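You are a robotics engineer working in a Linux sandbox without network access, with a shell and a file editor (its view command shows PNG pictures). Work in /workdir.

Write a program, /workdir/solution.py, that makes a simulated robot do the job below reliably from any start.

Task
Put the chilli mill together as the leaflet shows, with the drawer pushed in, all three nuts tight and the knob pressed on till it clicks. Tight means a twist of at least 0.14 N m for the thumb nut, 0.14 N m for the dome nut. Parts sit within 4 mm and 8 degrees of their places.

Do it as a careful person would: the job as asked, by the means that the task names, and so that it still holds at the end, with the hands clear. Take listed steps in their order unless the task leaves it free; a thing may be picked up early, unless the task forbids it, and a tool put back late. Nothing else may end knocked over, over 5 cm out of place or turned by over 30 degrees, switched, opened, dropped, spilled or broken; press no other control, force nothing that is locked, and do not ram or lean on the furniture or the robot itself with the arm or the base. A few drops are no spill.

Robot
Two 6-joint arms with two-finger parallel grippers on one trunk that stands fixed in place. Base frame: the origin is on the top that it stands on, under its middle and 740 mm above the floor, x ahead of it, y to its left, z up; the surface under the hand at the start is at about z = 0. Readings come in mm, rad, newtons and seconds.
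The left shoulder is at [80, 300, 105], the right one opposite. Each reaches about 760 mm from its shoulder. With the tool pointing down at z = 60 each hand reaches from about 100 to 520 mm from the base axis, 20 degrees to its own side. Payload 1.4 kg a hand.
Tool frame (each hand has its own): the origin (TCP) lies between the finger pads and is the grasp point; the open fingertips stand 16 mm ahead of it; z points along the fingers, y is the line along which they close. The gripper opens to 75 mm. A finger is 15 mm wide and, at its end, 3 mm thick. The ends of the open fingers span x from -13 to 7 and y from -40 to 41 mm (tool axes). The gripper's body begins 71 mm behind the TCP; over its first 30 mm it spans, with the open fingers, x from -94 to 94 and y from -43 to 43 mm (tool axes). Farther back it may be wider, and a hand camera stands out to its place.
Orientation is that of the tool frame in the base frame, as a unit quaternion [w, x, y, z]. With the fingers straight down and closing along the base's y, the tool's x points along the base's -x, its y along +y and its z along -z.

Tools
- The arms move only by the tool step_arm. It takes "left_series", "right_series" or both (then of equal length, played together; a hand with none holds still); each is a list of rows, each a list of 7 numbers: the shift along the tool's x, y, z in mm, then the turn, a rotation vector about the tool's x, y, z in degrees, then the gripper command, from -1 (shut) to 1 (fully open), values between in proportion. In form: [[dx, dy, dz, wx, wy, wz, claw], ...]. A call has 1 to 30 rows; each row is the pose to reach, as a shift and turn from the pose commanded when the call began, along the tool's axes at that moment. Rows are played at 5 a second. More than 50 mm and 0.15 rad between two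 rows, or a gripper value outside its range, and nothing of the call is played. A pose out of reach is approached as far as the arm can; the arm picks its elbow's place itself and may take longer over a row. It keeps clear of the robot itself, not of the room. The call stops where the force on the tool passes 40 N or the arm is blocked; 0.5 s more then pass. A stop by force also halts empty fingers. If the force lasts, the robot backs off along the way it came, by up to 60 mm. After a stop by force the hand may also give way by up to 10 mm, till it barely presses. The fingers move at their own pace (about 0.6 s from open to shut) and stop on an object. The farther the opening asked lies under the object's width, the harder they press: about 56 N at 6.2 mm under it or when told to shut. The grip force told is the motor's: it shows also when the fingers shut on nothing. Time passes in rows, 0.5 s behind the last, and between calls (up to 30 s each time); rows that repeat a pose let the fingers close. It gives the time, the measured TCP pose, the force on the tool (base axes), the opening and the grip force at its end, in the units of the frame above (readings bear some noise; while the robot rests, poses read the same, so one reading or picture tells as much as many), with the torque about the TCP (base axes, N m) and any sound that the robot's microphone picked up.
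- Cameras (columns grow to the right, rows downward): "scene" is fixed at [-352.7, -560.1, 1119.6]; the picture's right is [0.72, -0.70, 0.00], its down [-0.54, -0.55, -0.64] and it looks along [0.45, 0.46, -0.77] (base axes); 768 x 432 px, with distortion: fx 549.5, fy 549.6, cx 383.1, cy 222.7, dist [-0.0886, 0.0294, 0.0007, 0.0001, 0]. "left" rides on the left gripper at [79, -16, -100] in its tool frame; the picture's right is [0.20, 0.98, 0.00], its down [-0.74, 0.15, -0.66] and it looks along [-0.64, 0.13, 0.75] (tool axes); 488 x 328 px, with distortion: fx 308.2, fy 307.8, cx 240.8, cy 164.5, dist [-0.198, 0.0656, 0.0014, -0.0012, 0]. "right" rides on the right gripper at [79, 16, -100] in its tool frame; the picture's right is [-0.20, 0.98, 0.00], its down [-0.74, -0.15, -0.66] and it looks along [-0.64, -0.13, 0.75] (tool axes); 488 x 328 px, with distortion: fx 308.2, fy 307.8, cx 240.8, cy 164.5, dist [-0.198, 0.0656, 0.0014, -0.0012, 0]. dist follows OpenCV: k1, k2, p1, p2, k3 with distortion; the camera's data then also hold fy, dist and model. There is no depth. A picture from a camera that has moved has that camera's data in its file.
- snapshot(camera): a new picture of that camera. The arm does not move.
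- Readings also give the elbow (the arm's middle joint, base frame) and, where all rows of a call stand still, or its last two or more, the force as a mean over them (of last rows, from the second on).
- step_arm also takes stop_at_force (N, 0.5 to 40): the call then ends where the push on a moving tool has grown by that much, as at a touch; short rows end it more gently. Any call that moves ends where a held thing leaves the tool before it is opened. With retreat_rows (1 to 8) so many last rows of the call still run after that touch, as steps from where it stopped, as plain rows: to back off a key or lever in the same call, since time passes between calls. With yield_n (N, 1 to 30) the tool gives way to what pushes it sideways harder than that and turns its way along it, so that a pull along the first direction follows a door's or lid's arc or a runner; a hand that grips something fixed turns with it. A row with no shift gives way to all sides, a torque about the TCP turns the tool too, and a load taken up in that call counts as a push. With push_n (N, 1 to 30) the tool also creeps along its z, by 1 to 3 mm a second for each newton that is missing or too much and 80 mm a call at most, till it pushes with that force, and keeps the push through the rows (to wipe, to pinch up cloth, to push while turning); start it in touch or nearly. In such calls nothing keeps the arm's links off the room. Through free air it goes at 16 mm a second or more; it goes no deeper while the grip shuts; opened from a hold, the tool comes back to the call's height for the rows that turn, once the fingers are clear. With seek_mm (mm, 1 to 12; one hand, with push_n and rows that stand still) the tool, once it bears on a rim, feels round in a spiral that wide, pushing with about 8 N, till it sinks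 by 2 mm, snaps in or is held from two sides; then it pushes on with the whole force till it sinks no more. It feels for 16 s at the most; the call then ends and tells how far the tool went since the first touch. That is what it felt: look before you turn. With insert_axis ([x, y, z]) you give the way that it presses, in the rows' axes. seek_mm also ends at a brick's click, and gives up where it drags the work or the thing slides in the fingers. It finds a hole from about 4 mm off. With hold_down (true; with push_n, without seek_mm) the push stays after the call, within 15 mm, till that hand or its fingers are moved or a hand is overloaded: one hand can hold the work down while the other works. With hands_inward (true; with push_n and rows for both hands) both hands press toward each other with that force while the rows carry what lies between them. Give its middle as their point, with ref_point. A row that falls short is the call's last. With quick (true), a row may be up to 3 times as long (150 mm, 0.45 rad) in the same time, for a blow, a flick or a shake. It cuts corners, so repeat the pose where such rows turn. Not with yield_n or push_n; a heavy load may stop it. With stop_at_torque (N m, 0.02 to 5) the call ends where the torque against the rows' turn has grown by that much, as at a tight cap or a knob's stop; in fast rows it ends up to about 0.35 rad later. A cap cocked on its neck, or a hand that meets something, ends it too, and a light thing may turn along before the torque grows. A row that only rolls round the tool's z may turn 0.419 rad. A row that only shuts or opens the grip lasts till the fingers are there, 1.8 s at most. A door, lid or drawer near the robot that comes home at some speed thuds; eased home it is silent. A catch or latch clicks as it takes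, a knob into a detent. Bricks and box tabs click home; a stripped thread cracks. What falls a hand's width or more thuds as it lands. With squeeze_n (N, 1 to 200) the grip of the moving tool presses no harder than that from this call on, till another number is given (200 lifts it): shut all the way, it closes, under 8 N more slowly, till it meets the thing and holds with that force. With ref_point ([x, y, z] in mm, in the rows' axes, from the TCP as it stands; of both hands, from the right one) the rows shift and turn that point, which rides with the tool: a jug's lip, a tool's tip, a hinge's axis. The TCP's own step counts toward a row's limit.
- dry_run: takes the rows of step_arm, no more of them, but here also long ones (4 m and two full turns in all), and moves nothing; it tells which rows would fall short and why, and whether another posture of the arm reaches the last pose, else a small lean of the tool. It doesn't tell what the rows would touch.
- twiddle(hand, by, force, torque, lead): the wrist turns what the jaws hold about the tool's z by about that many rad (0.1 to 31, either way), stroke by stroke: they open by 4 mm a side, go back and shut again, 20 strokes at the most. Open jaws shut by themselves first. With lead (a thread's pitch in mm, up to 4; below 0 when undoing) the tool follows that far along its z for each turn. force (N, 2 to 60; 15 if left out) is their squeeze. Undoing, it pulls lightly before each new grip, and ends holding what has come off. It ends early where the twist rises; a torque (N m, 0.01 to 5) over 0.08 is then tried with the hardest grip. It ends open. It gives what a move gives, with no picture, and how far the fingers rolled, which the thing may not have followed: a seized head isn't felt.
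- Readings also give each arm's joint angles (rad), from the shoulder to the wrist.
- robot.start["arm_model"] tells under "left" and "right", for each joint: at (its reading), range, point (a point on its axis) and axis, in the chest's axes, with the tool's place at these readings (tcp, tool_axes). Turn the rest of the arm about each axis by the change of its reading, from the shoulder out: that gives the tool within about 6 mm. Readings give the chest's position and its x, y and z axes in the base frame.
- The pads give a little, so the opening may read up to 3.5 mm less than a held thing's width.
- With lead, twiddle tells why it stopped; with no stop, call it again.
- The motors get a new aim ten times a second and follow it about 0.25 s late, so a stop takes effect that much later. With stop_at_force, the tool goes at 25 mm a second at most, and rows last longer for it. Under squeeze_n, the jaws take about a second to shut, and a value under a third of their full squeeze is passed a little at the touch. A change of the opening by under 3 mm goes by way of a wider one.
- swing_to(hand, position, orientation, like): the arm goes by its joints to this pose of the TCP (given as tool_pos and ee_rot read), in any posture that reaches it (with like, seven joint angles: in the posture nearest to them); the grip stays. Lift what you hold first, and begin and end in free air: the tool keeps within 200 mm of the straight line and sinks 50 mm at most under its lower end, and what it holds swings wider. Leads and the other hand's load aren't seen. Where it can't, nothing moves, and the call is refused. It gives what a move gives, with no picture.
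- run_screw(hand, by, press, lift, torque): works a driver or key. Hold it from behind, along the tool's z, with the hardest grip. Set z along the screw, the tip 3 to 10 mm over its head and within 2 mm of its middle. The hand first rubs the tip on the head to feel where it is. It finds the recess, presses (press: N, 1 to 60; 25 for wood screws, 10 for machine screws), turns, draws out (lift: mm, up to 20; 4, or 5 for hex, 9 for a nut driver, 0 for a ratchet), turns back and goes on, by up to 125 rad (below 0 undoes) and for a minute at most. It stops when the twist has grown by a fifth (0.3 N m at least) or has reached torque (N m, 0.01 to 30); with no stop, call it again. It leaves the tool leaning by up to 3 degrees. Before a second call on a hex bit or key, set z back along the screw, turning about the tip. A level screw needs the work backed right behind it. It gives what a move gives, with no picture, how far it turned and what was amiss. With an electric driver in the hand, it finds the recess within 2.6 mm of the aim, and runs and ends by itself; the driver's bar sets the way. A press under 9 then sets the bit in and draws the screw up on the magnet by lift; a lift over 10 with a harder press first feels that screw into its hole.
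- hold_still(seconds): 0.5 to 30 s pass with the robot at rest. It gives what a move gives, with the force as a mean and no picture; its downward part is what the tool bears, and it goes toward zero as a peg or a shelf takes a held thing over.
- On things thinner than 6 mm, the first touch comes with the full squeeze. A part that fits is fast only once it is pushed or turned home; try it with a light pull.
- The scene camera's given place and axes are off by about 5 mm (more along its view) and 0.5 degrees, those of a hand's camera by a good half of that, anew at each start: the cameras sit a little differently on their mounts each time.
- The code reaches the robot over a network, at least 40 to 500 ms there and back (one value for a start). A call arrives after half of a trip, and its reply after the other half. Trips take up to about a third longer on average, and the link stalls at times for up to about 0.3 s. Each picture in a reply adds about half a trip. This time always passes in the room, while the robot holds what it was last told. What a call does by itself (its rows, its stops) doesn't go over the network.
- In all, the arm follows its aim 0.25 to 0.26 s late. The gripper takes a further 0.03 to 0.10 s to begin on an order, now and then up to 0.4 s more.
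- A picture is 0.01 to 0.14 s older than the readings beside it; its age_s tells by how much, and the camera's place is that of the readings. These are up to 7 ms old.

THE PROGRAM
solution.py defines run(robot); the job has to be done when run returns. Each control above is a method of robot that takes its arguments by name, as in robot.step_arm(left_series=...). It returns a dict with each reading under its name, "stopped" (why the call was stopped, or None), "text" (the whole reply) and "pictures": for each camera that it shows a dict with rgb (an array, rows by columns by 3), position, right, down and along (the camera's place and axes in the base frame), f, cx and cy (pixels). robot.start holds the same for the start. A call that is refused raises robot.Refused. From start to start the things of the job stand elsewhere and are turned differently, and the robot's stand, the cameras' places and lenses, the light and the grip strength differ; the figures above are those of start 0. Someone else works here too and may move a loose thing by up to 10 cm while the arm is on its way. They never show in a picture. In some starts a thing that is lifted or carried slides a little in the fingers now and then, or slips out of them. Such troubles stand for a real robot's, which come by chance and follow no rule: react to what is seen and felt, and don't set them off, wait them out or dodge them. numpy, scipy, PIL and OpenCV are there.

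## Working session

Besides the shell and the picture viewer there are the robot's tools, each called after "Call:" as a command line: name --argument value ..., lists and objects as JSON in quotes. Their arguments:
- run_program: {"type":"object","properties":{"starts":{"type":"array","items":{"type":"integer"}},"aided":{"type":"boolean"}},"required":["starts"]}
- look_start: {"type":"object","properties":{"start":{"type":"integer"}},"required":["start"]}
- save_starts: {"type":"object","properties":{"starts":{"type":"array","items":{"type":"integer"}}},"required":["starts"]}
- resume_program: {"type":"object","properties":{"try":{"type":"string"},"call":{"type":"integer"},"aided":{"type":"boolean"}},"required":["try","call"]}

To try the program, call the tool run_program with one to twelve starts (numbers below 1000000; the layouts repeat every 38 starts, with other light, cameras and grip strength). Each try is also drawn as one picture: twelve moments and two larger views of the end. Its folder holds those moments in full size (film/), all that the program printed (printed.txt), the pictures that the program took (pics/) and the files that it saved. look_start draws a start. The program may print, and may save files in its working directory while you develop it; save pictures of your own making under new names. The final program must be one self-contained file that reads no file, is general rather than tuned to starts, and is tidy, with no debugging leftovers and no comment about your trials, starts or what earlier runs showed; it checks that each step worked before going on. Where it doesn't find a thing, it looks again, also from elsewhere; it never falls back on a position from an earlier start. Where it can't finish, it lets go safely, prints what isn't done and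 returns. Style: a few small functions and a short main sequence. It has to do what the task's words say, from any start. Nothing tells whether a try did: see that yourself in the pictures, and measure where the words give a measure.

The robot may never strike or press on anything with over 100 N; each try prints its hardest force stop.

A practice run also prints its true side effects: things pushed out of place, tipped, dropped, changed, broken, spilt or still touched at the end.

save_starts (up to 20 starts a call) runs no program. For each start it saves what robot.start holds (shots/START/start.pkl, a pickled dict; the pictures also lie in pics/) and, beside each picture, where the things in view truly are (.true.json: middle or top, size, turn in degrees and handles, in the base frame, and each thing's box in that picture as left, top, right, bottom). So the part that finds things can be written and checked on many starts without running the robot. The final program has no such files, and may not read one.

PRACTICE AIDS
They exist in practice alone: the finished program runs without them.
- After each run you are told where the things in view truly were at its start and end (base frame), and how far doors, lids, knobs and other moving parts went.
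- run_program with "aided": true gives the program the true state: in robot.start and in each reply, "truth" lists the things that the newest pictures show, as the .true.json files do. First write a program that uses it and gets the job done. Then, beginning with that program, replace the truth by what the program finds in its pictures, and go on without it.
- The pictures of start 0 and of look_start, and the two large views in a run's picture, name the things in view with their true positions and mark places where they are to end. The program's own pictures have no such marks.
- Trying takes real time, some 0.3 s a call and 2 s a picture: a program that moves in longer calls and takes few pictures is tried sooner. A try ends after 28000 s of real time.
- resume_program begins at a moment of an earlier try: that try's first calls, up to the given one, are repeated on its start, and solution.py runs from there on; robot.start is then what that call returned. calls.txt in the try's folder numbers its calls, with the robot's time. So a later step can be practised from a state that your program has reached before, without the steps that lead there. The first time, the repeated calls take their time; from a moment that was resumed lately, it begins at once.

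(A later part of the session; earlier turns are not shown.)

```bash
cd /workdir; ls -R runs/003_start0 | head -60; cut -c1-400 runs/003_start0/printed.txt | head -70; cat runs/003_start0/calls.txt | cut -c1-200; python3 -c "
import cv2,glob,numpy as np
fs=sorted(glob.glob('runs/003_start0/pics/*left.png'))
print(fs)
"
```

```text
runs/003_start0:
calls.txt
film
film.png
pics
printed.txt
solution.py

runs/003_start0/film:
00_0s.png
01_0s.png
02_6s.png
03_6s.png
04_6s.png
05_6s.png
06_12s.png
07_12s.png
08_12s.png
09_12s.png
10_12s.png
11_12s.png

runs/003_start0/pics:
000_left.json
000_left.png
000_right.json
000_right.png
000_scene.json
000_scene.png
002_left.json
002_left.png
004_left.json
004_left.png
009_left.json
009_left.png
011_left.json
011_left.png
013_left.json
013_left.png
/workdir/runs/003_start0 ['.link', 'solution.py', 'printed.txt', 'pics'] 3.13.15 (main, Aug  5 2026, 12:25:43) [GCC 15.3.0] True 2
['Refused', 'start']
time: 1.1
left_tool_pos: [444.0, 225.3, 240.3]
left_ee_rot: [0.251, 0.02, 0.968, -0.012]
left_contact_force: [-2.4, -0.6, 2.1]
left_wrist_torque: [-0.04, 0.0, -0.03]
left_width: 75.0
left_gripper_force: 0.1
left_joint angles: [0.204, 0.255, 0.0, 1.098, 1.283, 1.635, 0.147]
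left_elbow: [146.2, 281.1, 360.8]
right_tool_pos: [400.2, -291.6, 122.2]
right_ee_rot: [-0.003, 0.004, 1.0, 0.01]
right_contact_force: [-0.4, 0.0, 0.8]
right_wrist_torque: [-0.03, -0.04, -0.02]
right_width: 75.2
right_gripper_force: 0.1
right_joint angles: [0.012, 0.447, 0.0, 1.288, 1.412, 1.55, 0.021]
right_elbow: [194.6, -299.6, 345.8]
chest position: [-0.1, -0.0, 105.0]
chest axes: [[1.0, 0.0, 0.0001], [0.0, 1.0, 0.0], [-0.0001, 0.0, 1.0]] ['stopped', 'text', 'time', 'left_tool_pos', 'left_ee_rot', 'left_contact_force', 'left_wrist_torque', 'left_width', 'left_gripper_force', 'left_joint angles', 'left_elbow', 'right_tool_pos', 'right_ee_rot', 'right_contact_force', 'right_wrist_torque', 'right_width', 'right_gripper_force', 'right_joint angles', 'right_elbow', '
taken ['stopped', 'text', 'taken', 'truth', 'pictures']
time: 2.9
left_tool_pos: [450.7, 121.9, 241.9]
left_ee_rot: [0.265, 0.022, 0.964, -0.019]
left_contact_force: [-2.9, 1.7, -4.0]
left_wrist_torque: [-0.03, 0.0, -0.07]
left_width: 75.0
left_gripper_force: 0.0
left_joint angles: [0.463, 0.429, 0.0, 0.855, 1.349, 1.756, 0.368]
left_elbow: [175.2, 242.0, 344.5]
right_tool_pos: [400.2, -291.7, 122.2]
right_ee_rot: [-0.003, 0.004, 1.0, 0.01]
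right_contact_force: [-0.4, 0.4, -0.8]
right_wrist_torque: [0.01, 0.01, -0.04]
right_width: 75.2
right_gripper_force: 0.0
right_joint angles: [0.012, 0.447, 0.0, 1.288, 1.412, 1.55, 0.021]
right_elbow: [194.6, -299.6, 345.8]
chest position: [-0.1, -0.0, 105.0]
chest axes: [[1.0, 0.0, 0.0], [0.0, 1.0, 0.0], [0.0, 0.0, 1.0]] ['stopped', 'text', 'time', 'left_tool_pos', 'left_ee_rot', 'left_contact_force', 'left_wrist_torque', 'left_width', 'left_gripper_force', 'left_joint angles', 'left_elbow', 'right_tool_pos', 'right_ee_rot', 'right_contact_force', 'right_wrist_torque', 'right_width', 'right_gripper_force', 'right_joint angles', 'right_elbow', 'chest p
taken ['stopped', 'text', 'taken', 'truth', 'pictures']
refused it found no way there; nothing moved
refused it found no way there; nothing moved
time: 5.7
left_tool_pos: [434.6, 234.2, 152.2]
left_ee_rot: [0.232, -0.011, 0.972, 0.017]
left_contact_force: [2.5, -1.1, 0.7]
left_wrist_torque: [0.03, 0.05, 0.04]
left_width: 75.0
left_gripper_force: 0.1
left_joint angles: [0.208, 0.162, 0.0, 1.564, 0.962, 1.702, 0.201]
left_elbow: [121.2, 285.7, 366.5]
right_tool_pos: [400.2, -291.6, 122.2]
right_ee_rot: [-0.003, 0.004, 1.0, 0.01]
right_contact_force: [0.8, -0.7, -0.1]
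right_wrist_torque: [0.04, 0.01, 0.03]
right_width: 75.2
right_gripper_force: 0.1
right_joint angles: [0.012, 0.447, 0.0, 1.288, 1.412, 1.55, 0.021]
right_elbow: [194.6, -299.6, 345.8]
chest position: [-0.1, -0.0, 105.0]
chest axes: [[1.0, 0.0, 0.0], [0.0, 1.0, 0.0], [0.0, 0.0, 1.0]] ['stopped', 'text', 'time', 'left_tool_pos', 'left_ee_rot', 'left_contact_force', 'left_wrist_torque', 'left_width', 'left_gripper_force', 'left_joint angles', 'left_elbow', 'right_tool_pos', 'right_ee_rot', 'right_contact_force', 'right_wrist_torque', 'right_width', 'right_gripper_force', 'right_joint angles', 'right_elbow', 'chest p
taken ['stopped', 'text', 'taken', 'truth', 'pictures']
time: 7.5
left_tool_pos: [438.5, 123.6, 162.3]
left_ee_rot: [0.264, 0.021, 0.964, -0.018]
left_contact_force: [-2.4, 1.8, -2.6]
left_wrist_torque: [-0.02, -0.02, -0.04]
left_width: 75.0
1 1.1 s swing_to
2 1.4 s snapshot
3 2.9 s swing_to
4 3.2 s snapshot
5 5.7 s swing_to
6 6.0 s snapshot
7 7.5 s swing_to
8 7.8 s snapshot
9 9.3 s swing_to
10 9.7 s snapshot
11 11.3 s step_arm
12 11.7 s dry_run
['runs/003_start0/pics/000_left.png', 'runs/003_start0/pics/002_left.png', 'runs/003_start0/pics/004_left.png', 'runs/003_start0/pics/009_left.png', 'runs/003_start0/pics/011_left.png', 'runs/003_start0/pics/013_left.png']
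```

View /workdir/runs/003_start0/film.png

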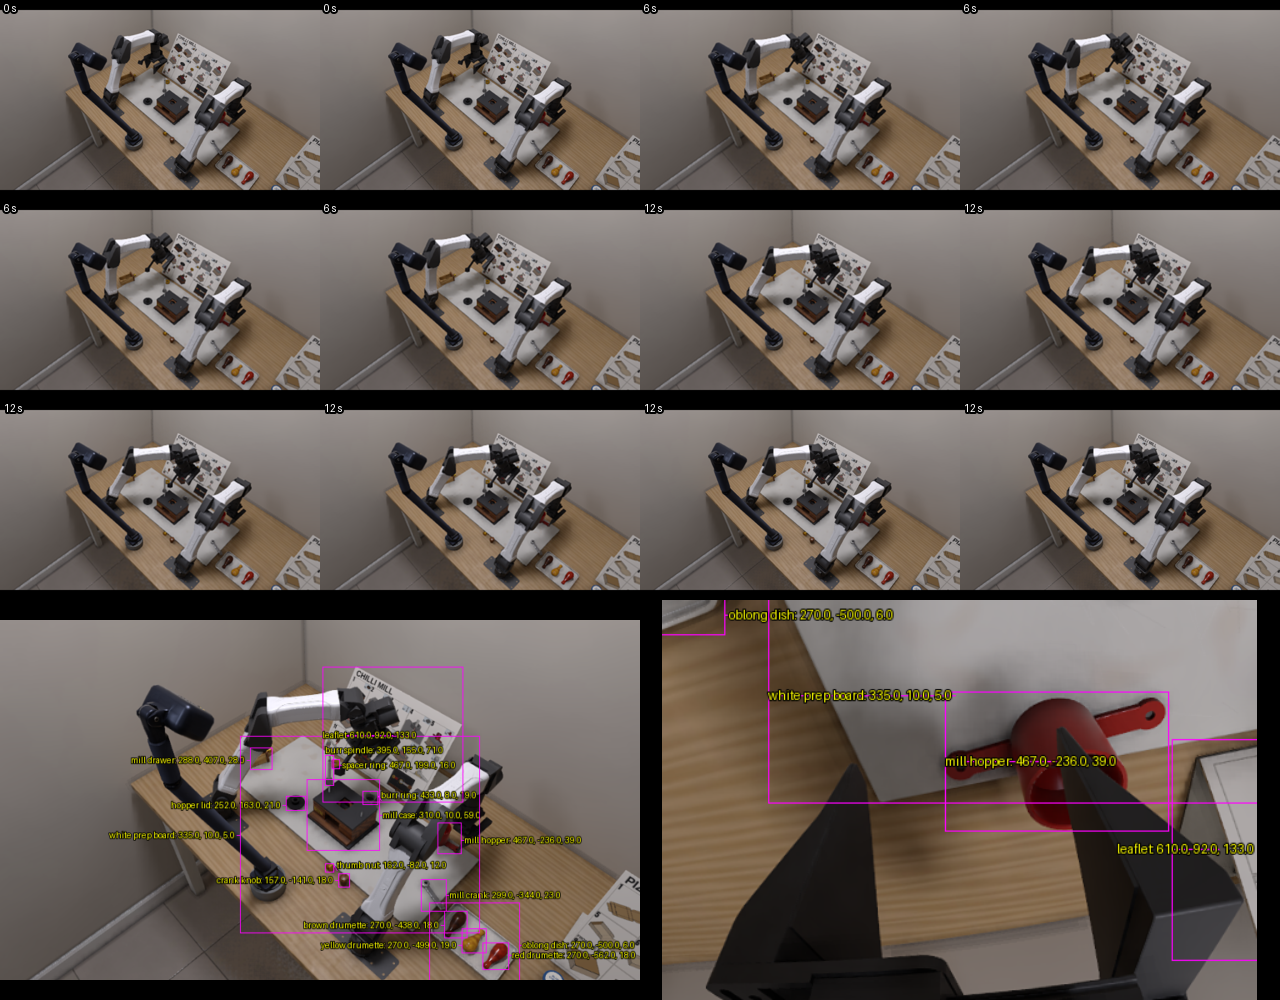

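```bash
cd /workdir; python3 -c "
import cv2,glob,numpy as np
fs=['002','004','009','011','013']
ims=[cv2.resize(cv2.rotate(cv2.imread(f'runs/003_start0/pics/{f}_left.png'),cv2.ROTATE_180),None,fx=1.6,fy=1.6,interpolation=cv2.INTER_CUBIC) for f in fs]
cv2.imwrite('/tmp/a.png',np.vstack([np.hstack(ims[:2]),np.hstack(ims[2:4])]))
"
```

```text
(no output)
```

View /tmp/a.png

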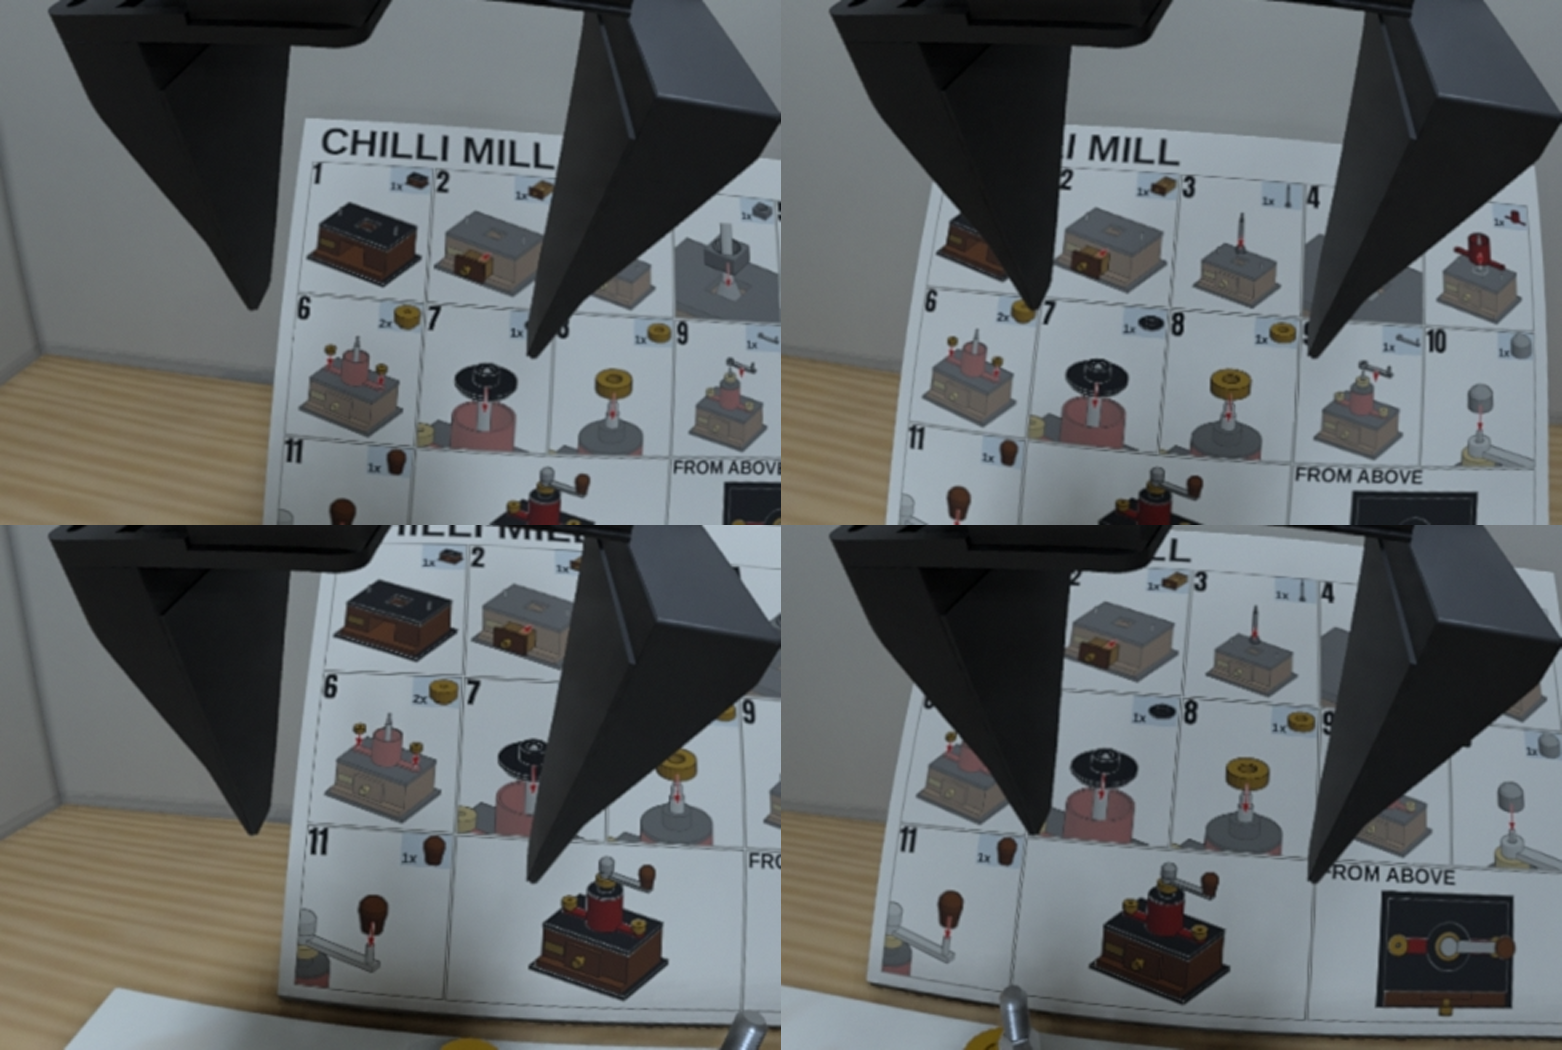

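```bash
cd /workdir; tail -n 28 runs/003_start0/printed.txt | cut -c1-300; mkdir -p dev; cat > dev/kin.py <<'E'
import numpy as np
from scipy.spatial.transform import Rotation as Rot
J=[0,1,3,4,5,6]
def rot(v):
    v=np.asarray(v,float); a=np.linalg.norm(v)
    if a<1e-12: return np.eye(3)
    x,y,z=v/a; K=np.array([[0,-z,y],[z,0,-x],[-y,x,0]])
    return np.eye(3)+np.sin(a)*K+(1-np.cos(a))*K@K
def rvec(R): return Rot.from_matrix(R).as_rotvec()
def T(R=np.eye(3),p=(0,0,0)):
    M=np.eye(4); M[:3,:3]=R; M[:3,3]=p; return M
inv=np.linalg.inv
def quat(R):
    q=Rot.from_matrix(R).as_quat(); return [float(q[3]),float(q[0]),float(q[1]),float(q[2])]
def unquat(q): return Rot.from_quat([q[1],q[2],q[3],q[0]]).as_matrix()
class Kin:
    def __init__(s,start,side):
        m=start['arm_model'][side]; c=np.array(start['chest position'])
        s.at=np.array(m['at'])[J]; s.rng=np.array(m['range'])[J]
        s.pt=np.array(m['point'])[J]+c; s.ax=np.array(m['axis'])[J]; s.ax/=np.linalg.norm(s.ax,axis=1)[:,None]
        s.home=T(Rot.from_matrix(np.array(m['tool_axes']).T).as_matrix(),np.array(m['tcp'])+c)
    def fk(s,q,jac=False):
        M=np.eye(4); A=[];P=[]
        for i in range(6):
            A.append(M[:3,:3]@s.ax[i]);P.append(M[:3,:3]@s.pt[i]+M[:3,3])
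            R=rot(s.ax[i]*(q[i]-s.at[i])); M=M@T(R,s.pt[i]-R@s.pt[i])
        M=M@s.home
        if not jac: return M
        A=np.array(A);P=np.array(P)
        return M,np.vstack([np.cross(A,M[:3,3]-P).T,A.T])
    def ik(s,G,q0=None,clip=False):
        if q0 is None:
            q0=s.at.copy(); d=G[:2,3]-s.pt[0,:2]; q0[0]=np.arctan2(d[1],d[0])*s.ax[0,2]
            x=-G[:3,0]; a=(np.arctan2(x[1],x[0])-np.arctan2(d[1],d[0])+np.pi)%(2*np.pi)-np.pi
            q0[5]=a*s.ax[5,2]
        q=np.array(q0,float)
        for it in range(60):
            M,Jc=s.fk(q,True)
            e=np.r_[G[:3,3]-M[:3,3],200*rvec(G[:3,:3]@M[:3,:3].T)]; Jc[3:]*=200
            if np.linalg.norm(e)<1e-2: return q
            dq=np.linalg.solve(Jc.T@Jc+20*np.eye(6),Jc.T@e)
            q+=dq/max(1,np.abs(dq).max()/0.3)
        return None
    def margin(s,q):
        return -9 if q is None else min((q-s.rng[:,0]).min(),(s.rng[:,1]-q).min())
DOWN=np.diag([-1.,1,-1])
def tool(p,yaw=0,tilt=0):
    return T(rot([0,0,np.radians(yaw)])@rot([0,-np.radians(tilt),0])@DOWN,p)
E
cat > /tmp/t.py <<'E'
import sys,pickle; sys.path.insert(0,'/workdir/dev')
from kin import *
d=pickle.load(open('/workdir/shots/0/start.pkl','rb'))
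k=Kin(d,'left')
for y in (-90,10,110,210,410,510):
  az=np.degrees(np.arctan2(y-300,250))
  print('case y',y,'az',az)
  for z in (100,130,160,190,220,250):
    out=[]
    for dy in (0,45,90,110):
        ok=[t for t in range(-30,91,3) if k.margin(k.ik(tool([310,y,z],az+dy,t)))>0.02]
        out.append((dy,(min(ok),max(ok)) if ok else None))
    print('  z',z,out)
E
python3 /tmp/t.py; python3 - <<'E'
import json,glob
for s in (1,2,3,4):
    print([ (t['name'],t['centre']) for t in json.load(open(f'/workdir/shots/{s}/pics/000_scene.true.json'))['things'] if 'nut' in t['name']])
E
```

```text
right_gripper_force: 0.0
right_joint angles: [0.012, 0.447, 0.0, 1.288, 1.412, 1.55, 0.021]
right_elbow: [194.6, -299.6, 345.8]
chest position: [-0.1, -0.0, 105.0]
chest axes: [[1.0, 0.0, 0.0], [0.0, 1.0, 0.0], [0.0, 0.0, 1.0]] ['stopped', 'text', 'time', 'left_tool_pos', 'left_ee_rot', 'left_contact_force', 'left_wrist_torque', 'left_width', 'left_gripper_force', 'left_joint angles', 'left_elbow', 'right_tool_pos', 'right_ee_rot', 'right_contact_force', 'righ
taken ['stopped', 'text', 'taken', 'truth', 'pictures']
refused it found no way there; nothing moved
time: 11.3
left_tool_pos: [432.8, 27.2, 178.7]
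left_ee_rot: [0.263, 0.006, 0.965, -0.013]
left_contact_force: [-2.7, 1.8, -1.7]
left_wrist_torque: [-0.06, 0.0, 0.0]
left_width: 75.0
left_gripper_force: 0.0
left_joint angles: [0.688, 0.517, 0.0, 0.986, 1.196, 1.876, 0.606]
left_elbow: [176.6, 204.7, 335.0]
right_tool_pos: [400.2, -291.7, 122.2]
right_ee_rot: [-0.003, 0.004, 1.0, 0.01]
right_contact_force: [-0.6, 0.9, -0.3]
right_wrist_torque: [0.06, -0.01, 0.04]
right_width: 75.2
right_gripper_force: 0.0
right_joint angles: [0.012, 0.447, 0.0, 1.288, 1.412, 1.55, 0.021]
right_elbow: [194.6, -299.6, 345.8]
left joints allow a turn about the tool's z of: [2.793, -1.396]
chest position: [-0.1, -0.0, 105.0]
chest axes: [[1.0, 0.0, 0.0], [0.0, 1.0, 0.0], [0.0, 0.0, 1.0]] ['stopped', 'text', 'time', 'left_tool_pos', 'left_ee_rot', 'left_contact_force', 'left_wrist_torque', 'left_width', 'left_gripper_force', 'left_joint angles', 'left_elbow', 'right_tool_pos', 'right_ee_rot', 'right_contact_force', 'righ
{'stopped': None, 'text': 'left hand would fall short: row 2 (row 2: joint 4 at its end (1 is at the shoulder); short by 849.0 mm and 0.0 rad; no clear posture reaches the last pose from here)', 'left hand would fall short': 'row 2 (row 2: joint 4 at its end (1 is at the shoulder); short by 849.0 mm
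case y -90 az -57.33908727832619
  z 100 [(0, (9, 90)), (45, (12, 90)), (90, None), (110, (-30, 0))]
  z 130 [(0, (15, 90)), (45, (15, 90)), (90, None), (110, (-30, -12))]
  z 160 [(0, (18, 90)), (45, (21, 90)), (90, None), (110, (-30, -27))]
  z 190 [(0, (24, 90)), (45, (30, 90)), (90, None), (110, None)]
  z 220 [(0, (27, 90)), (45, (36, 90)), (90, None), (110, None)]
  z 250 [(0, (33, 90)), (45, (42, 90)), (90, None), (110, None)]
case y 10 az -49.23639479905884
  z 100 [(0, (-3, 90)), (45, (-6, 90)), (90, (-30, 45)), (110, (-30, 21))]
  z 130 [(0, (3, 90)), (45, (0, 90)), (90, (-30, 30)), (110, (-30, 9))]
  z 160 [(0, (9, 90)), (45, (9, 90)), (90, None), (110, (-30, -3))]
  z 190 [(0, (12, 90)), (45, (15, 90)), (90, None), (110, (-30, -21))]
  z 220 [(0, (18, 90)), (45, (24, 90)), (90, None), (110, None)]
  z 250 [(0, (24, 90)), (45, (33, 90)), (90, None), (110, None)]
case y 110 az -37.23483398157467
  z 100 [(0, (-9, 81)), (45, (-15, 90)), (90, (-30, 48)), (110, (-30, 24))]
  z 130 [(0, (-6, 87)), (45, (-9, 90)), (90, (-30, 39)), (110, (-30, 18))]
  z 160 [(0, (3, 90)), (45, (0, 90)), (90, (-27, 21)), (110, (-30, 6))]
  z 190 [(0, (9, 90)), (45, (9, 90)), (90, None), (110, (-30, -12))]
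  z 220 [(0, (15, 90)), (45, (18, 90)), (90, None), (110, None)]
  z 250 [(0, (21, 90)), (45, (27, 90)), (90, None), (110, None)]
case y 210 az -19.798876354524932
  z 100 [(0, (-15, 78)), (45, (-21, 90)), (90, (-30, 45)), (110, (-30, 21))]
  z 130 [(0, (-9, 84)), (45, (-12, 90)), (90, (-30, 39)), (110, (-30, 21))]
  z 160 [(0, (0, 90)), (45, (-3, 90)), (90, (-27, 24)), (110, (-30, 6))]
  z 190 [(0, (6, 90)), (45, (6, 90)), (90, None), (110, (-30, -12))]
  z 220 [(0, (12, 90)), (45, (18, 90)), (90, None), (110, None)]
  z 250 [(0, (21, 90)), (45, (30, 90)), (90, None), (110, None)]
case y 410 az 23.749494492866763
  z 100 [(0, (-15, 78)), (45, (-21, 90)), (90, (-30, 45)), (110, (-30, 21))]
  z 130 [(0, (-9, 84)), (45, (-12, 90)), (90, (-30, 39)), (110, (-30, 21))]
  z 160 [(0, (0, 90)), (45, (-3, 90)), (90, (-30, 24)), (110, (-30, 6))]
  z 190 [(0, (6, 90)), (45, (6, 90)), (90, None), (110, (-30, -12))]
  z 220 [(0, (12, 90)), (45, (18, 90)), (90, None), (110, None)]
  z 250 [(0, (21, 90)), (45, (27, 90)), (90, None), (110, None)]
case y 510 az 40.0302592718897
  z 100 [(0, (-9, 84)), (45, (-15, 90)), (90, (-30, 48)), (110, (-30, 24))]
  z 130 [(0, (-3, 90)), (45, (-6, 90)), (90, (-30, 39)), (110, (-30, 18))]
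  z 160 [(0, (3, 90)), (45, (3, 90)), (90, (-24, 18)), (110, (-30, 3))]
  z 190 [(0, (9, 90)), (45, (12, 90)), (90, None), (110, (-30, -12))]
  z 220 [(0, (15, 90)), (45, (21, 90)), (90, None), (110, None)]
  z 250 [(0, (21, 90)), (45, (30, 90)), (90, None), (110, None)]
[('thumb nut', [392.0, 59.0, 18.0]), ('thumb nut', [302.0, -379.0, 11.0]), ('dome nut', [415.0, -129.0, 20.0])]
[('thumb nut', [203.0, 56.0, 18.0]), ('thumb nut', [491.0, -154.0, 18.0]), ('dome nut', [208.0, -303.0, 20.0])]
[('thumb nut', [188.0, 11.0, 18.0]), ('thumb nut', [438.0, -76.0, 18.0]), ('dome nut', [142.0, -85.0, 10.0])]
[('thumb nut', [269.0, -40.0, 18.0]), ('thumb nut', [195.0, 94.0, 18.0]), ('dome nut', [125.0, -10.0, 10.0])]
```

```bash
cd /workdir; cat > dev/rec.py <<'E'
import pickle,time,os
import numpy as np
class Rec:
    """records every call (dev only)"""
    def __init__(s,robot,path='log.pkl'):
        s._r=robot; s.start=robot.start; s.Refused=robot.Refused; s._f=open(path,'wb'); s._put('start',{},robot.start,0)
    def _put(s,n,k,r,dt):
        pickle.dump((n,k,r,dt),s._f); s._f.flush()
    def __getattr__(s,n):
        f=getattr(s._r,n)
        def g(**k):
            t=time.monotonic(); r=f(**k); s._put(n,k,r,time.monotonic()-t); return r
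        return g
def load(p):
    out=[]
    if os.path.isdir(p): p+='/log.pkl'
    with open(p,'rb') as f:
        while True:
            try: out.append(pickle.load(f))
            except EOFError: return out
E
cat > solution.py <<'E'
import sys; sys.path.insert(0,'/workdir/dev')
from kin import *; from rec import *
def run(robot):
    robot=Rec(robot)
    K={s:Kin(robot.start,s) for s in('left','right')}
    def swing(s,G):
        q=K[s].ik(G)
        if K[s].margin(q)<0.01: print('no ik',G[:3,3]); return None
        try: return robot.swing_to(hand=s,position=G[:3,3].tolist(),orientation=quat(G[:3,:3]))
        except robot.Refused as e: print('refused',G[:3,3],e)
    def view(s,tgt,z,dyaw,tilt,below=18):
        b=K[s].pt[0]; az=np.degrees(np.arctan2(tgt[1]-b[1],tgt[0]-b[0]))+dyaw
        G=tool([0,0,0],az,tilt); d=G[:3,:3]@[-np.sin(np.radians(40-below)),0.05*(1 if s=='left' else -1),np.cos(np.radians(40-below))]
        c=G[:3,:3]@[79,-16 if s=='left' else 16,-100]
        cam=np.array(tgt)-d*((z+c[2]-tgt[2])/-d[2]); G[:3,3]=cam-c
        if swing(s,G): robot.snapshot(camera=s)
    for s,sg in(('left',1),('right',-1)):
        swing(s,tool([380,292*sg,200],0,25))
    for s,sg in(('left',1),('right',-1)):
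        for z,dy,t in[(175,0,10),(175,30,15),(175,50,20),(175,-35,15),(175,-70,10),(200,0,20),(230,20,25),(230,-30,25),(190,0,35),(190,45,35),(190,-35,35),(160,90,-10),(160,-90,-10)]:
            view(s,[310,10,88],z,dy*sg,t)
        swing(s,tool([380,292*sg,200],0,25))
E
```

```text
(no output)
```

Call:
run_program --starts '[3]'

```text
start 3: the program ran to its end; ended at 29 s after 44 calls; force stops 0; side effects: none; picture: runs/004_start3/film.png
truly, at the start (base frame, mm): mill drawer middle [356.0, 293.0, 31.0], turned -19.0 degrees; burr spindle middle [395.0, 155.0, 71.0], turned -90.0 degrees; burr ring middle [426.0, 21.0, 19.0], turned 124.0 degrees; mill hopper middle [413.0, -183.0, 39.0], turned -13.0 degrees; hopper lid middle [136.0, 112.0, 11.0], turned 91.0 degrees; spacer ring middle [445.0, 148.0, 16.0], turned 170.0 degrees; mill crank middle [240.0, -268.0, 23.0], turned -57.0 degrees; thumb nut middle [188.0, 11.0, 18.0], turned 27.0 degrees; thumb nut middle [438.0, -76.0, 18.0], turned 5.0 degrees; dome nut middle [142.0, -85.0, 10.0], turned 4.0 degrees; crank knob middle [402.0, -328.0, 28.0], turned -103.0 degrees; yellow drumette middle [270.0, -499.0, 19.0], turned -2.0 degrees; oblong dish middle [270.0, -500.0, 6.0], turned 180.0 degrees; mill case middle [310.0, 10.0, 59.0], turned -90.0 degrees; white prep board middle [335.0, 10.0, 5.0], turned -90.0 degrees; red drumette middle [270.0, -562.0, 18.0], turned 176.0 degrees
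truly, at the end (base frame, mm): mill drawer middle [356.0, 293.0, 31.0], turned -19.0 degrees; burr spindle middle [395.0, 155.0, 71.0], turned -90.0 degrees; burr ring middle [426.0, 21.0, 19.0], turned 124.0 degrees; mill hopper middle [413.0, -183.0, 39.0], turned -13.0 degrees; hopper lid middle [136.0, 112.0, 11.0], turned 91.0 degrees; spacer ring middle [445.0, 148.0, 16.0], turned 170.0 degrees; mill crank middle [240.0, -268.0, 23.0], turned -57.0 degrees; thumb nut middle [188.0, 11.0, 18.0], turned 27.0 degrees; thumb nut middle [438.0, -76.0, 18.0], turned 5.0 degrees; dome nut middle [142.0, -85.0, 10.0], turned 4.0 degrees; crank knob middle [402.0, -328.0, 28.0], turned -103.0 degrees; brown drumette middle [270.0, -438.0, 18.0], turned -176.0 degrees; yellow drumette middle [270.0, -499.0, 19.0], turned -2.0 degrees; oblong dish middle [270.0, -500.0, 6.0], turned 180.0 degrees; mill case middle [310.0, 10.0, 59.0], turned -90.0 degrees; red drumette middle [270.0, -562.0, 18.0], turned 176.0 degrees
no ik [321.06908891  17.74235558 175.        ]
no ik [321.82722777  28.8787077  160.        ]
no ik [298.17277223  -8.8787077  160.        ]
no ik [321.31457598   2.62103194 175.        ]
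no ik [322.43380617  -8.48484203 160.        ]
no ik [297.56619383  28.48484203 160.        ]
```

```bash
cd /workdir; cat > dev/mont.py <<'E'
import cv2,numpy as np
def montage(ims,cols,path,scale=1,flip=True,labels=None):
    out=[]
    for i,im in enumerate(ims):
        im=np.ascontiguousarray(im[::-1,::-1,::-1] if flip else im[:,:,::-1])
        if scale!=1: im=cv2.resize(im,None,fx=scale,fy=scale,interpolation=cv2.INTER_CUBIC if scale>1 else cv2.INTER_AREA)
        cv2.putText(im,str(labels[i] if labels else i),(3,14),0,0.5,(0,255,255),1); out.append(im)
    h=max(o.shape[0] for o in out); w=max(o.shape[1] for o in out)
    out=[cv2.copyMakeBorder(o,0,h-o.shape[0],0,w-o.shape[1],0) for o in out]
    while len(out)%cols: out.append(np.zeros_like(out[0]))
    cv2.imwrite(path,np.vstack([np.hstack(out[i:i+cols]) for i in range(0,len(out),cols)]))
E
cat > /tmp/t.py <<'E'
import sys; sys.path.insert(0,'/workdir/dev')
from rec import *; from mont import *
L=load('/workdir/runs/004_start3')
print([(n,round(dt,2)) for n,k,r,dt in L])
ims=[list(r['pictures'].values())[0]['rgb'] for n,k,r,dt in L if n=='snapshot']
montage(ims[:12],3,'/tmp/a.png'); montage(ims[12:],3,'/tmp/b.png')
E
python3 /tmp/t.py
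```

```text
[('start', 0), ('swing_to', 1.28), ('swing_to', 1.07), ('swing_to', 1.71), ('snapshot', 1.22), ('swing_to', 1.03), ('snapshot', 1.08), ('swing_to', 1.02), ('snapshot', 1.5), ('swing_to', 1.04), ('snapshot', 1.46), ('swing_to', 0.75), ('snapshot', 1.35), ('swing_to', 0.89), ('snapshot', 1.02), ('swing_to', 0.9), ('snapshot', 1.06), ('swing_to', 1.09), ('snapshot', 1.57), ('swing_to', 0.98), ('snapshot', 0.97), ('swing_to', 1.74), ('snapshot', 1.09), ('swing_to', 1.16), ('swing_to', 0.95), ('snapshot', 1.35), ('swing_to', 1.11), ('snapshot', 1.09), ('swing_to', 1.05), ('snapshot', 1.05), ('swing_to', 0.94), ('snapshot', 1.13), ('swing_to', 0.79), ('snapshot', 1.03), ('swing_to', 0.72), ('snapshot', 1.26), ('swing_to', 1.07), ('snapshot', 1.07), ('swing_to', 1.41), ('snapshot', 1.1), ('swing_to', 1.2), ('snapshot', 1.07), ('swing_to', 1.3), ('snapshot', 1.42), ('swing_to', 1.34)]
```

View /tmp/a.png

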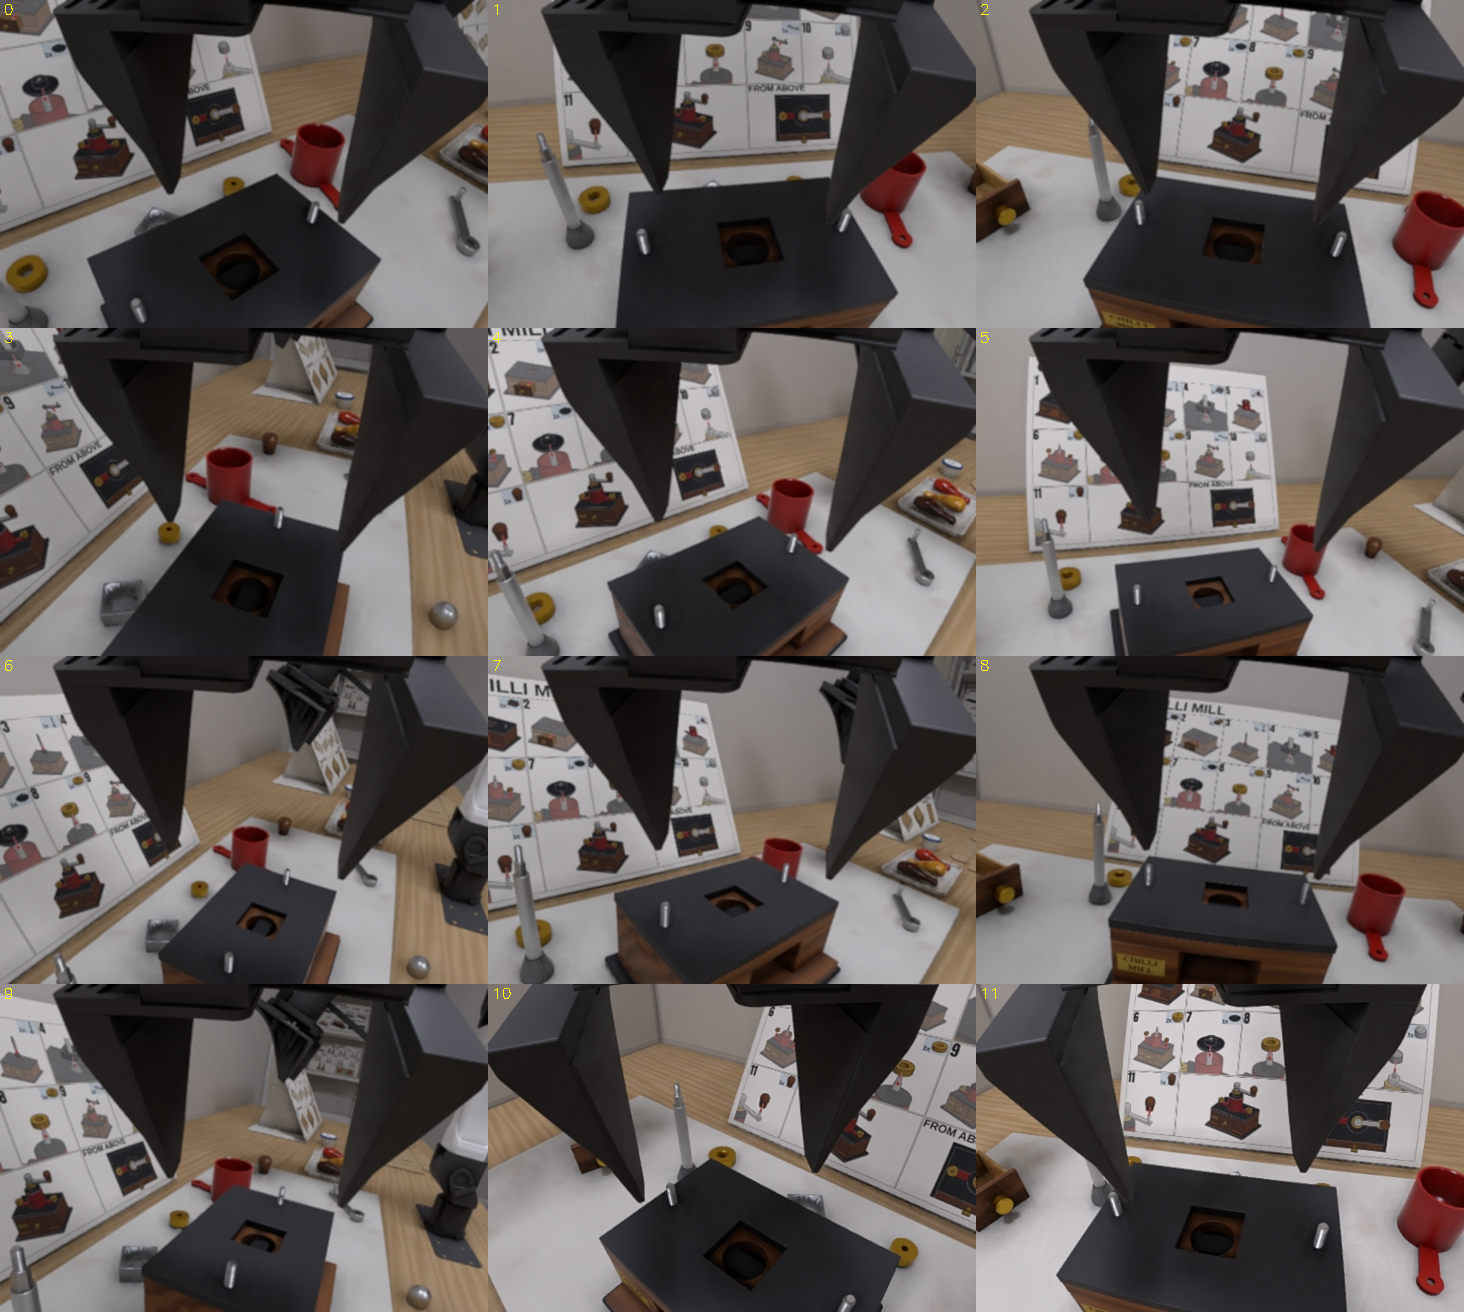

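```bash
cd /workdir; cat > solution.py <<'E'
import sys; sys.path.insert(0,'/workdir/dev')
from kin import *; from rec import *
def run(robot):
    robot=Rec(robot)
    K={s:Kin(robot.start,s) for s in('left','right')}
    def swing(s,G):
        q=K[s].ik(G)
        if K[s].margin(q)<0.01: print('no ik',G[:3,3]); return None
        try: return robot.swing_to(hand=s,position=G[:3,3].tolist(),orientation=quat(G[:3,:3]))
        except robot.Refused as e: print('refused',G[:3,3],e)
    def pose(s,tgt,z,dyaw,tilt,below=17):
        b=K[s].pt[0]; az=np.degrees(np.arctan2(tgt[1]-b[1],tgt[0]-b[0]))+dyaw
        G=tool([0,0,0],az,tilt); d=G[:3,:3]@[-np.sin(np.radians(40-below)),0.1*(1 if s=='left' else -1),np.cos(np.radians(40-below))]
        c=G[:3,:3]@[79,-16 if s=='left' else 16,-100]
        cam=np.array(tgt)-d*((z+c[2]-tgt[2])/-d[2]); G[:3,3]=cam-c
        return G
    def views(s,tgt,L):
        G=pose(s,tgt,*L[0]); U=pose(s,tgt,185,L[0][1],25); U[:2,3]=G[:2,3]; swing(s,U)
        for l in L:
            G=pose(s,tgt,*l)
            if swing(s,G): robot.snapshot(camera=s); print('view',s,tgt,l)
        U=pose(s,tgt,185,L[-1][1]*.5,25); U[:2,3]=G[:2,3]; swing(s,U)
    for s,sg in(('left',1),('right',-1)):
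        swing(s,tool([380,292*sg,200],0,25))
    swing('right',tool([330,-130,200],20,25))
    for G in (tool([300,120,200],-90,20),tool([310,150,200],-40,20),tool([300,150,200],0,20)):
        swing('right',tool([300,-130,220],80,45)) or swing('right',tool([300,-130,220],65,45))
        if swing('left',G): robot.snapshot(camera='right'); print('gripper view')
    swing('right',tool([380,-292,200],0,25))
    views('left',[356,293,31],[(110,0,0),(110,-60,0),(110,60,0),(100,0,25),(100,40,20)])
    views('left',[395,155,110],[(165,-10,10),(165,-10,35),(165,40,30),(165,-45,25)])
    views('left',[395,155,30],[(150,-10,5)])
    views('left',[445,148,16],[(70,-20,3)])
    views('left',[136,112,11],[(65,0,-5),(65,0,20),(65,-30,10)])
    views('left',[240,10,40],[(130,65,10),(130,40,15),(130,80,0)])
    views('left',[188,11,18],[(65,0,0),(65,0,25),(65,-20,10)])
    views('left',[426,21,19],[(120,-10,8),(120,-40,8)])
    swing('left',tool([380,292,200],0,25))
    views('right',[413,-183,39],[(120,0,3),(120,-60,3),(120,60,3),(110,-40,25),(110,0,25)])
    views('right',[240,-268,23],[(75,0,-5),(75,60,0),(75,-60,0),(70,40,25),(70,-10,25)])
    views('right',[142,-85,10],[(60,0,0),(60,0,25)])
    views('right',[402,-328,28],[(85,0,0),(80,0,25)])
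    views('right',[438,-76,18],[(70,0,5)])
    views('right',[426,21,19],[(75,20,8),(75,20,20)])
    swing('right',tool([380,-292,200],0,25))
E
```

```text
(no output)
```

Call:
run_program --starts '[3]'

```text
start 3: the program ran to its end; ended at 88 s after 118 calls; force stops 0; side effects: none; picture: runs/005_start3/film.png
truly, at the start (base frame, mm): mill drawer middle [356.0, 293.0, 31.0], turned -19.0 degrees; burr spindle middle [395.0, 155.0, 71.0], turned -90.0 degrees; burr ring middle [426.0, 21.0, 19.0], turned 124.0 degrees; mill hopper middle [413.0, -183.0, 39.0], turned -13.0 degrees; hopper lid middle [136.0, 112.0, 11.0], turned 91.0 degrees; spacer ring middle [445.0, 148.0, 16.0], turned 170.0 degrees; mill crank middle [240.0, -268.0, 23.0], turned -57.0 degrees; thumb nut middle [188.0, 11.0, 18.0], turned 27.0 degrees; thumb nut middle [438.0, -76.0, 18.0], turned 5.0 degrees; dome nut middle [142.0, -85.0, 10.0], turned 4.0 degrees; crank knob middle [402.0, -328.0, 28.0], turned -103.0 degrees; yellow drumette middle [270.0, -499.0, 19.0], turned -2.0 degrees; oblong dish middle [270.0, -500.0, 6.0], turned 180.0 degrees; mill case middle [310.0, 10.0, 59.0], turned -90.0 degrees; white prep board middle [335.0, 10.0, 5.0], turned -90.0 degrees; red drumette middle [270.0, -562.0, 18.0], turned 176.0 degrees
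truly, at the end (base frame, mm): mill drawer middle [356.0, 293.0, 31.0], turned -19.0 degrees; burr spindle middle [395.0, 155.0, 71.0], turned -90.0 degrees; burr ring middle [426.0, 21.0, 19.0], turned 124.0 degrees; mill hopper middle [413.0, -183.0, 39.0], turned -13.0 degrees; hopper lid middle [136.0, 112.0, 11.0], turned 91.0 degrees; spacer ring middle [445.0, 148.0, 16.0], turned 170.0 degrees; mill crank middle [240.0, -268.0, 23.0], turned -57.0 degrees; thumb nut middle [188.0, 11.0, 18.0], turned 27.0 degrees; thumb nut middle [438.0, -76.0, 18.0], turned 5.0 degrees; dome nut middle [142.0, -85.0, 10.0], turned 4.0 degrees; crank knob middle [402.0, -328.0, 28.0], turned -103.0 degrees; yellow drumette middle [270.0, -499.0, 19.0], turned -2.0 degrees; oblong dish middle [270.0, -500.0, 6.0], turned 180.0 degrees; mill case middle [310.0, 10.0, 59.0], turned -90.0 degrees; red drumette middle [270.0, -562.0, 18.0], turned 176.0 degrees; white prep board middle [335.0, 10.0, 5.0], turned -90.0 degrees
gripper view
gripper view
gripper view
view left [356, 293, 31] (110, 0, 0)
view left [356, 293, 31] (110, -60, 0)
view left [356, 293, 31] (110, 60, 0)
view left [356, 293, 31] (100, 0, 25)
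view left [356, 293, 31] (100, 40, 20)
view left [395, 155, 110] (165, -10, 10)
view left [395, 155, 110] (165, -10, 35)
view left [395, 155, 110] (165, 40, 30)
view left [395, 155, 110] (165, -45, 25)
view left [395, 155, 30] (150, -10, 5)
view left [445, 148, 16] (70, -20, 3)
view left [136, 112, 11] (65, 0, -5)
view left [136, 112, 11] (65, 0, 20)
view left [136, 112, 11] (65, -30, 10)
view left [240, 10, 40] (130, 65, 10)
view left [240, 10, 40] (130, 40, 15)
view left [240, 10, 40] (130, 80, 0)
view left [188, 11, 18] (65, 0, 0)
view left [188, 11, 18] (65, 0, 25)
view left [188, 11, 18] (65, -20, 10)
view left [426, 21, 19] (120, -10, 8)
view left [426, 21, 19] (120, -40, 8)
view right [413, -183, 39] (120, 0, 3)
view right [413, -183, 39] (120, -60, 3)
view right [413, -183, 39] (120, 60, 3)
view right [413, -183, 39] (110, -40, 25)
view right [413, -183, 39] (110, 0, 25)
view right [240, -268, 23] (75, 0, -5)
view right [240, -268, 23] (75, 60, 0)
view right [240, -268, 23] (75, -60, 0)
view right [240, -268, 23] (70, 40, 25)
view right [240, -268, 23] (70, -10, 25)
view right [142, -85, 10] (60, 0, 0)
view right [142, -85, 10] (60, 0, 25)
view right [402, -328, 28] (85, 0, 0)
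view right [402, -328, 28] (80, 0, 25)
view right [438, -76, 18] (70, 0, 5)
no ik [427.99169797  26.30068171 185.        ]
no ik [427.99169797  26.30068171  75.        ]
view right [426, 21, 19] (75, 20, 20)
```

```bash
cd /workdir; cat > /tmp/t.py <<'E'
import sys,glob; sys.path.insert(0,'/workdir/dev')
from rec import *; from mont import *
L=load(sorted(glob.glob('/workdir/runs/*'))[-1])
ims=[list(r['pictures'].values())[0]['rgb'] for n,k,r,dt in L if n=='snapshot']
print(len(ims))
for k in range(0,len(ims),12): montage(ims[k:k+12],3,f'/tmp/a{k//12}.png',labels=range(k,k+12))
E
python3 /tmp/t.py
```

```text
41
```

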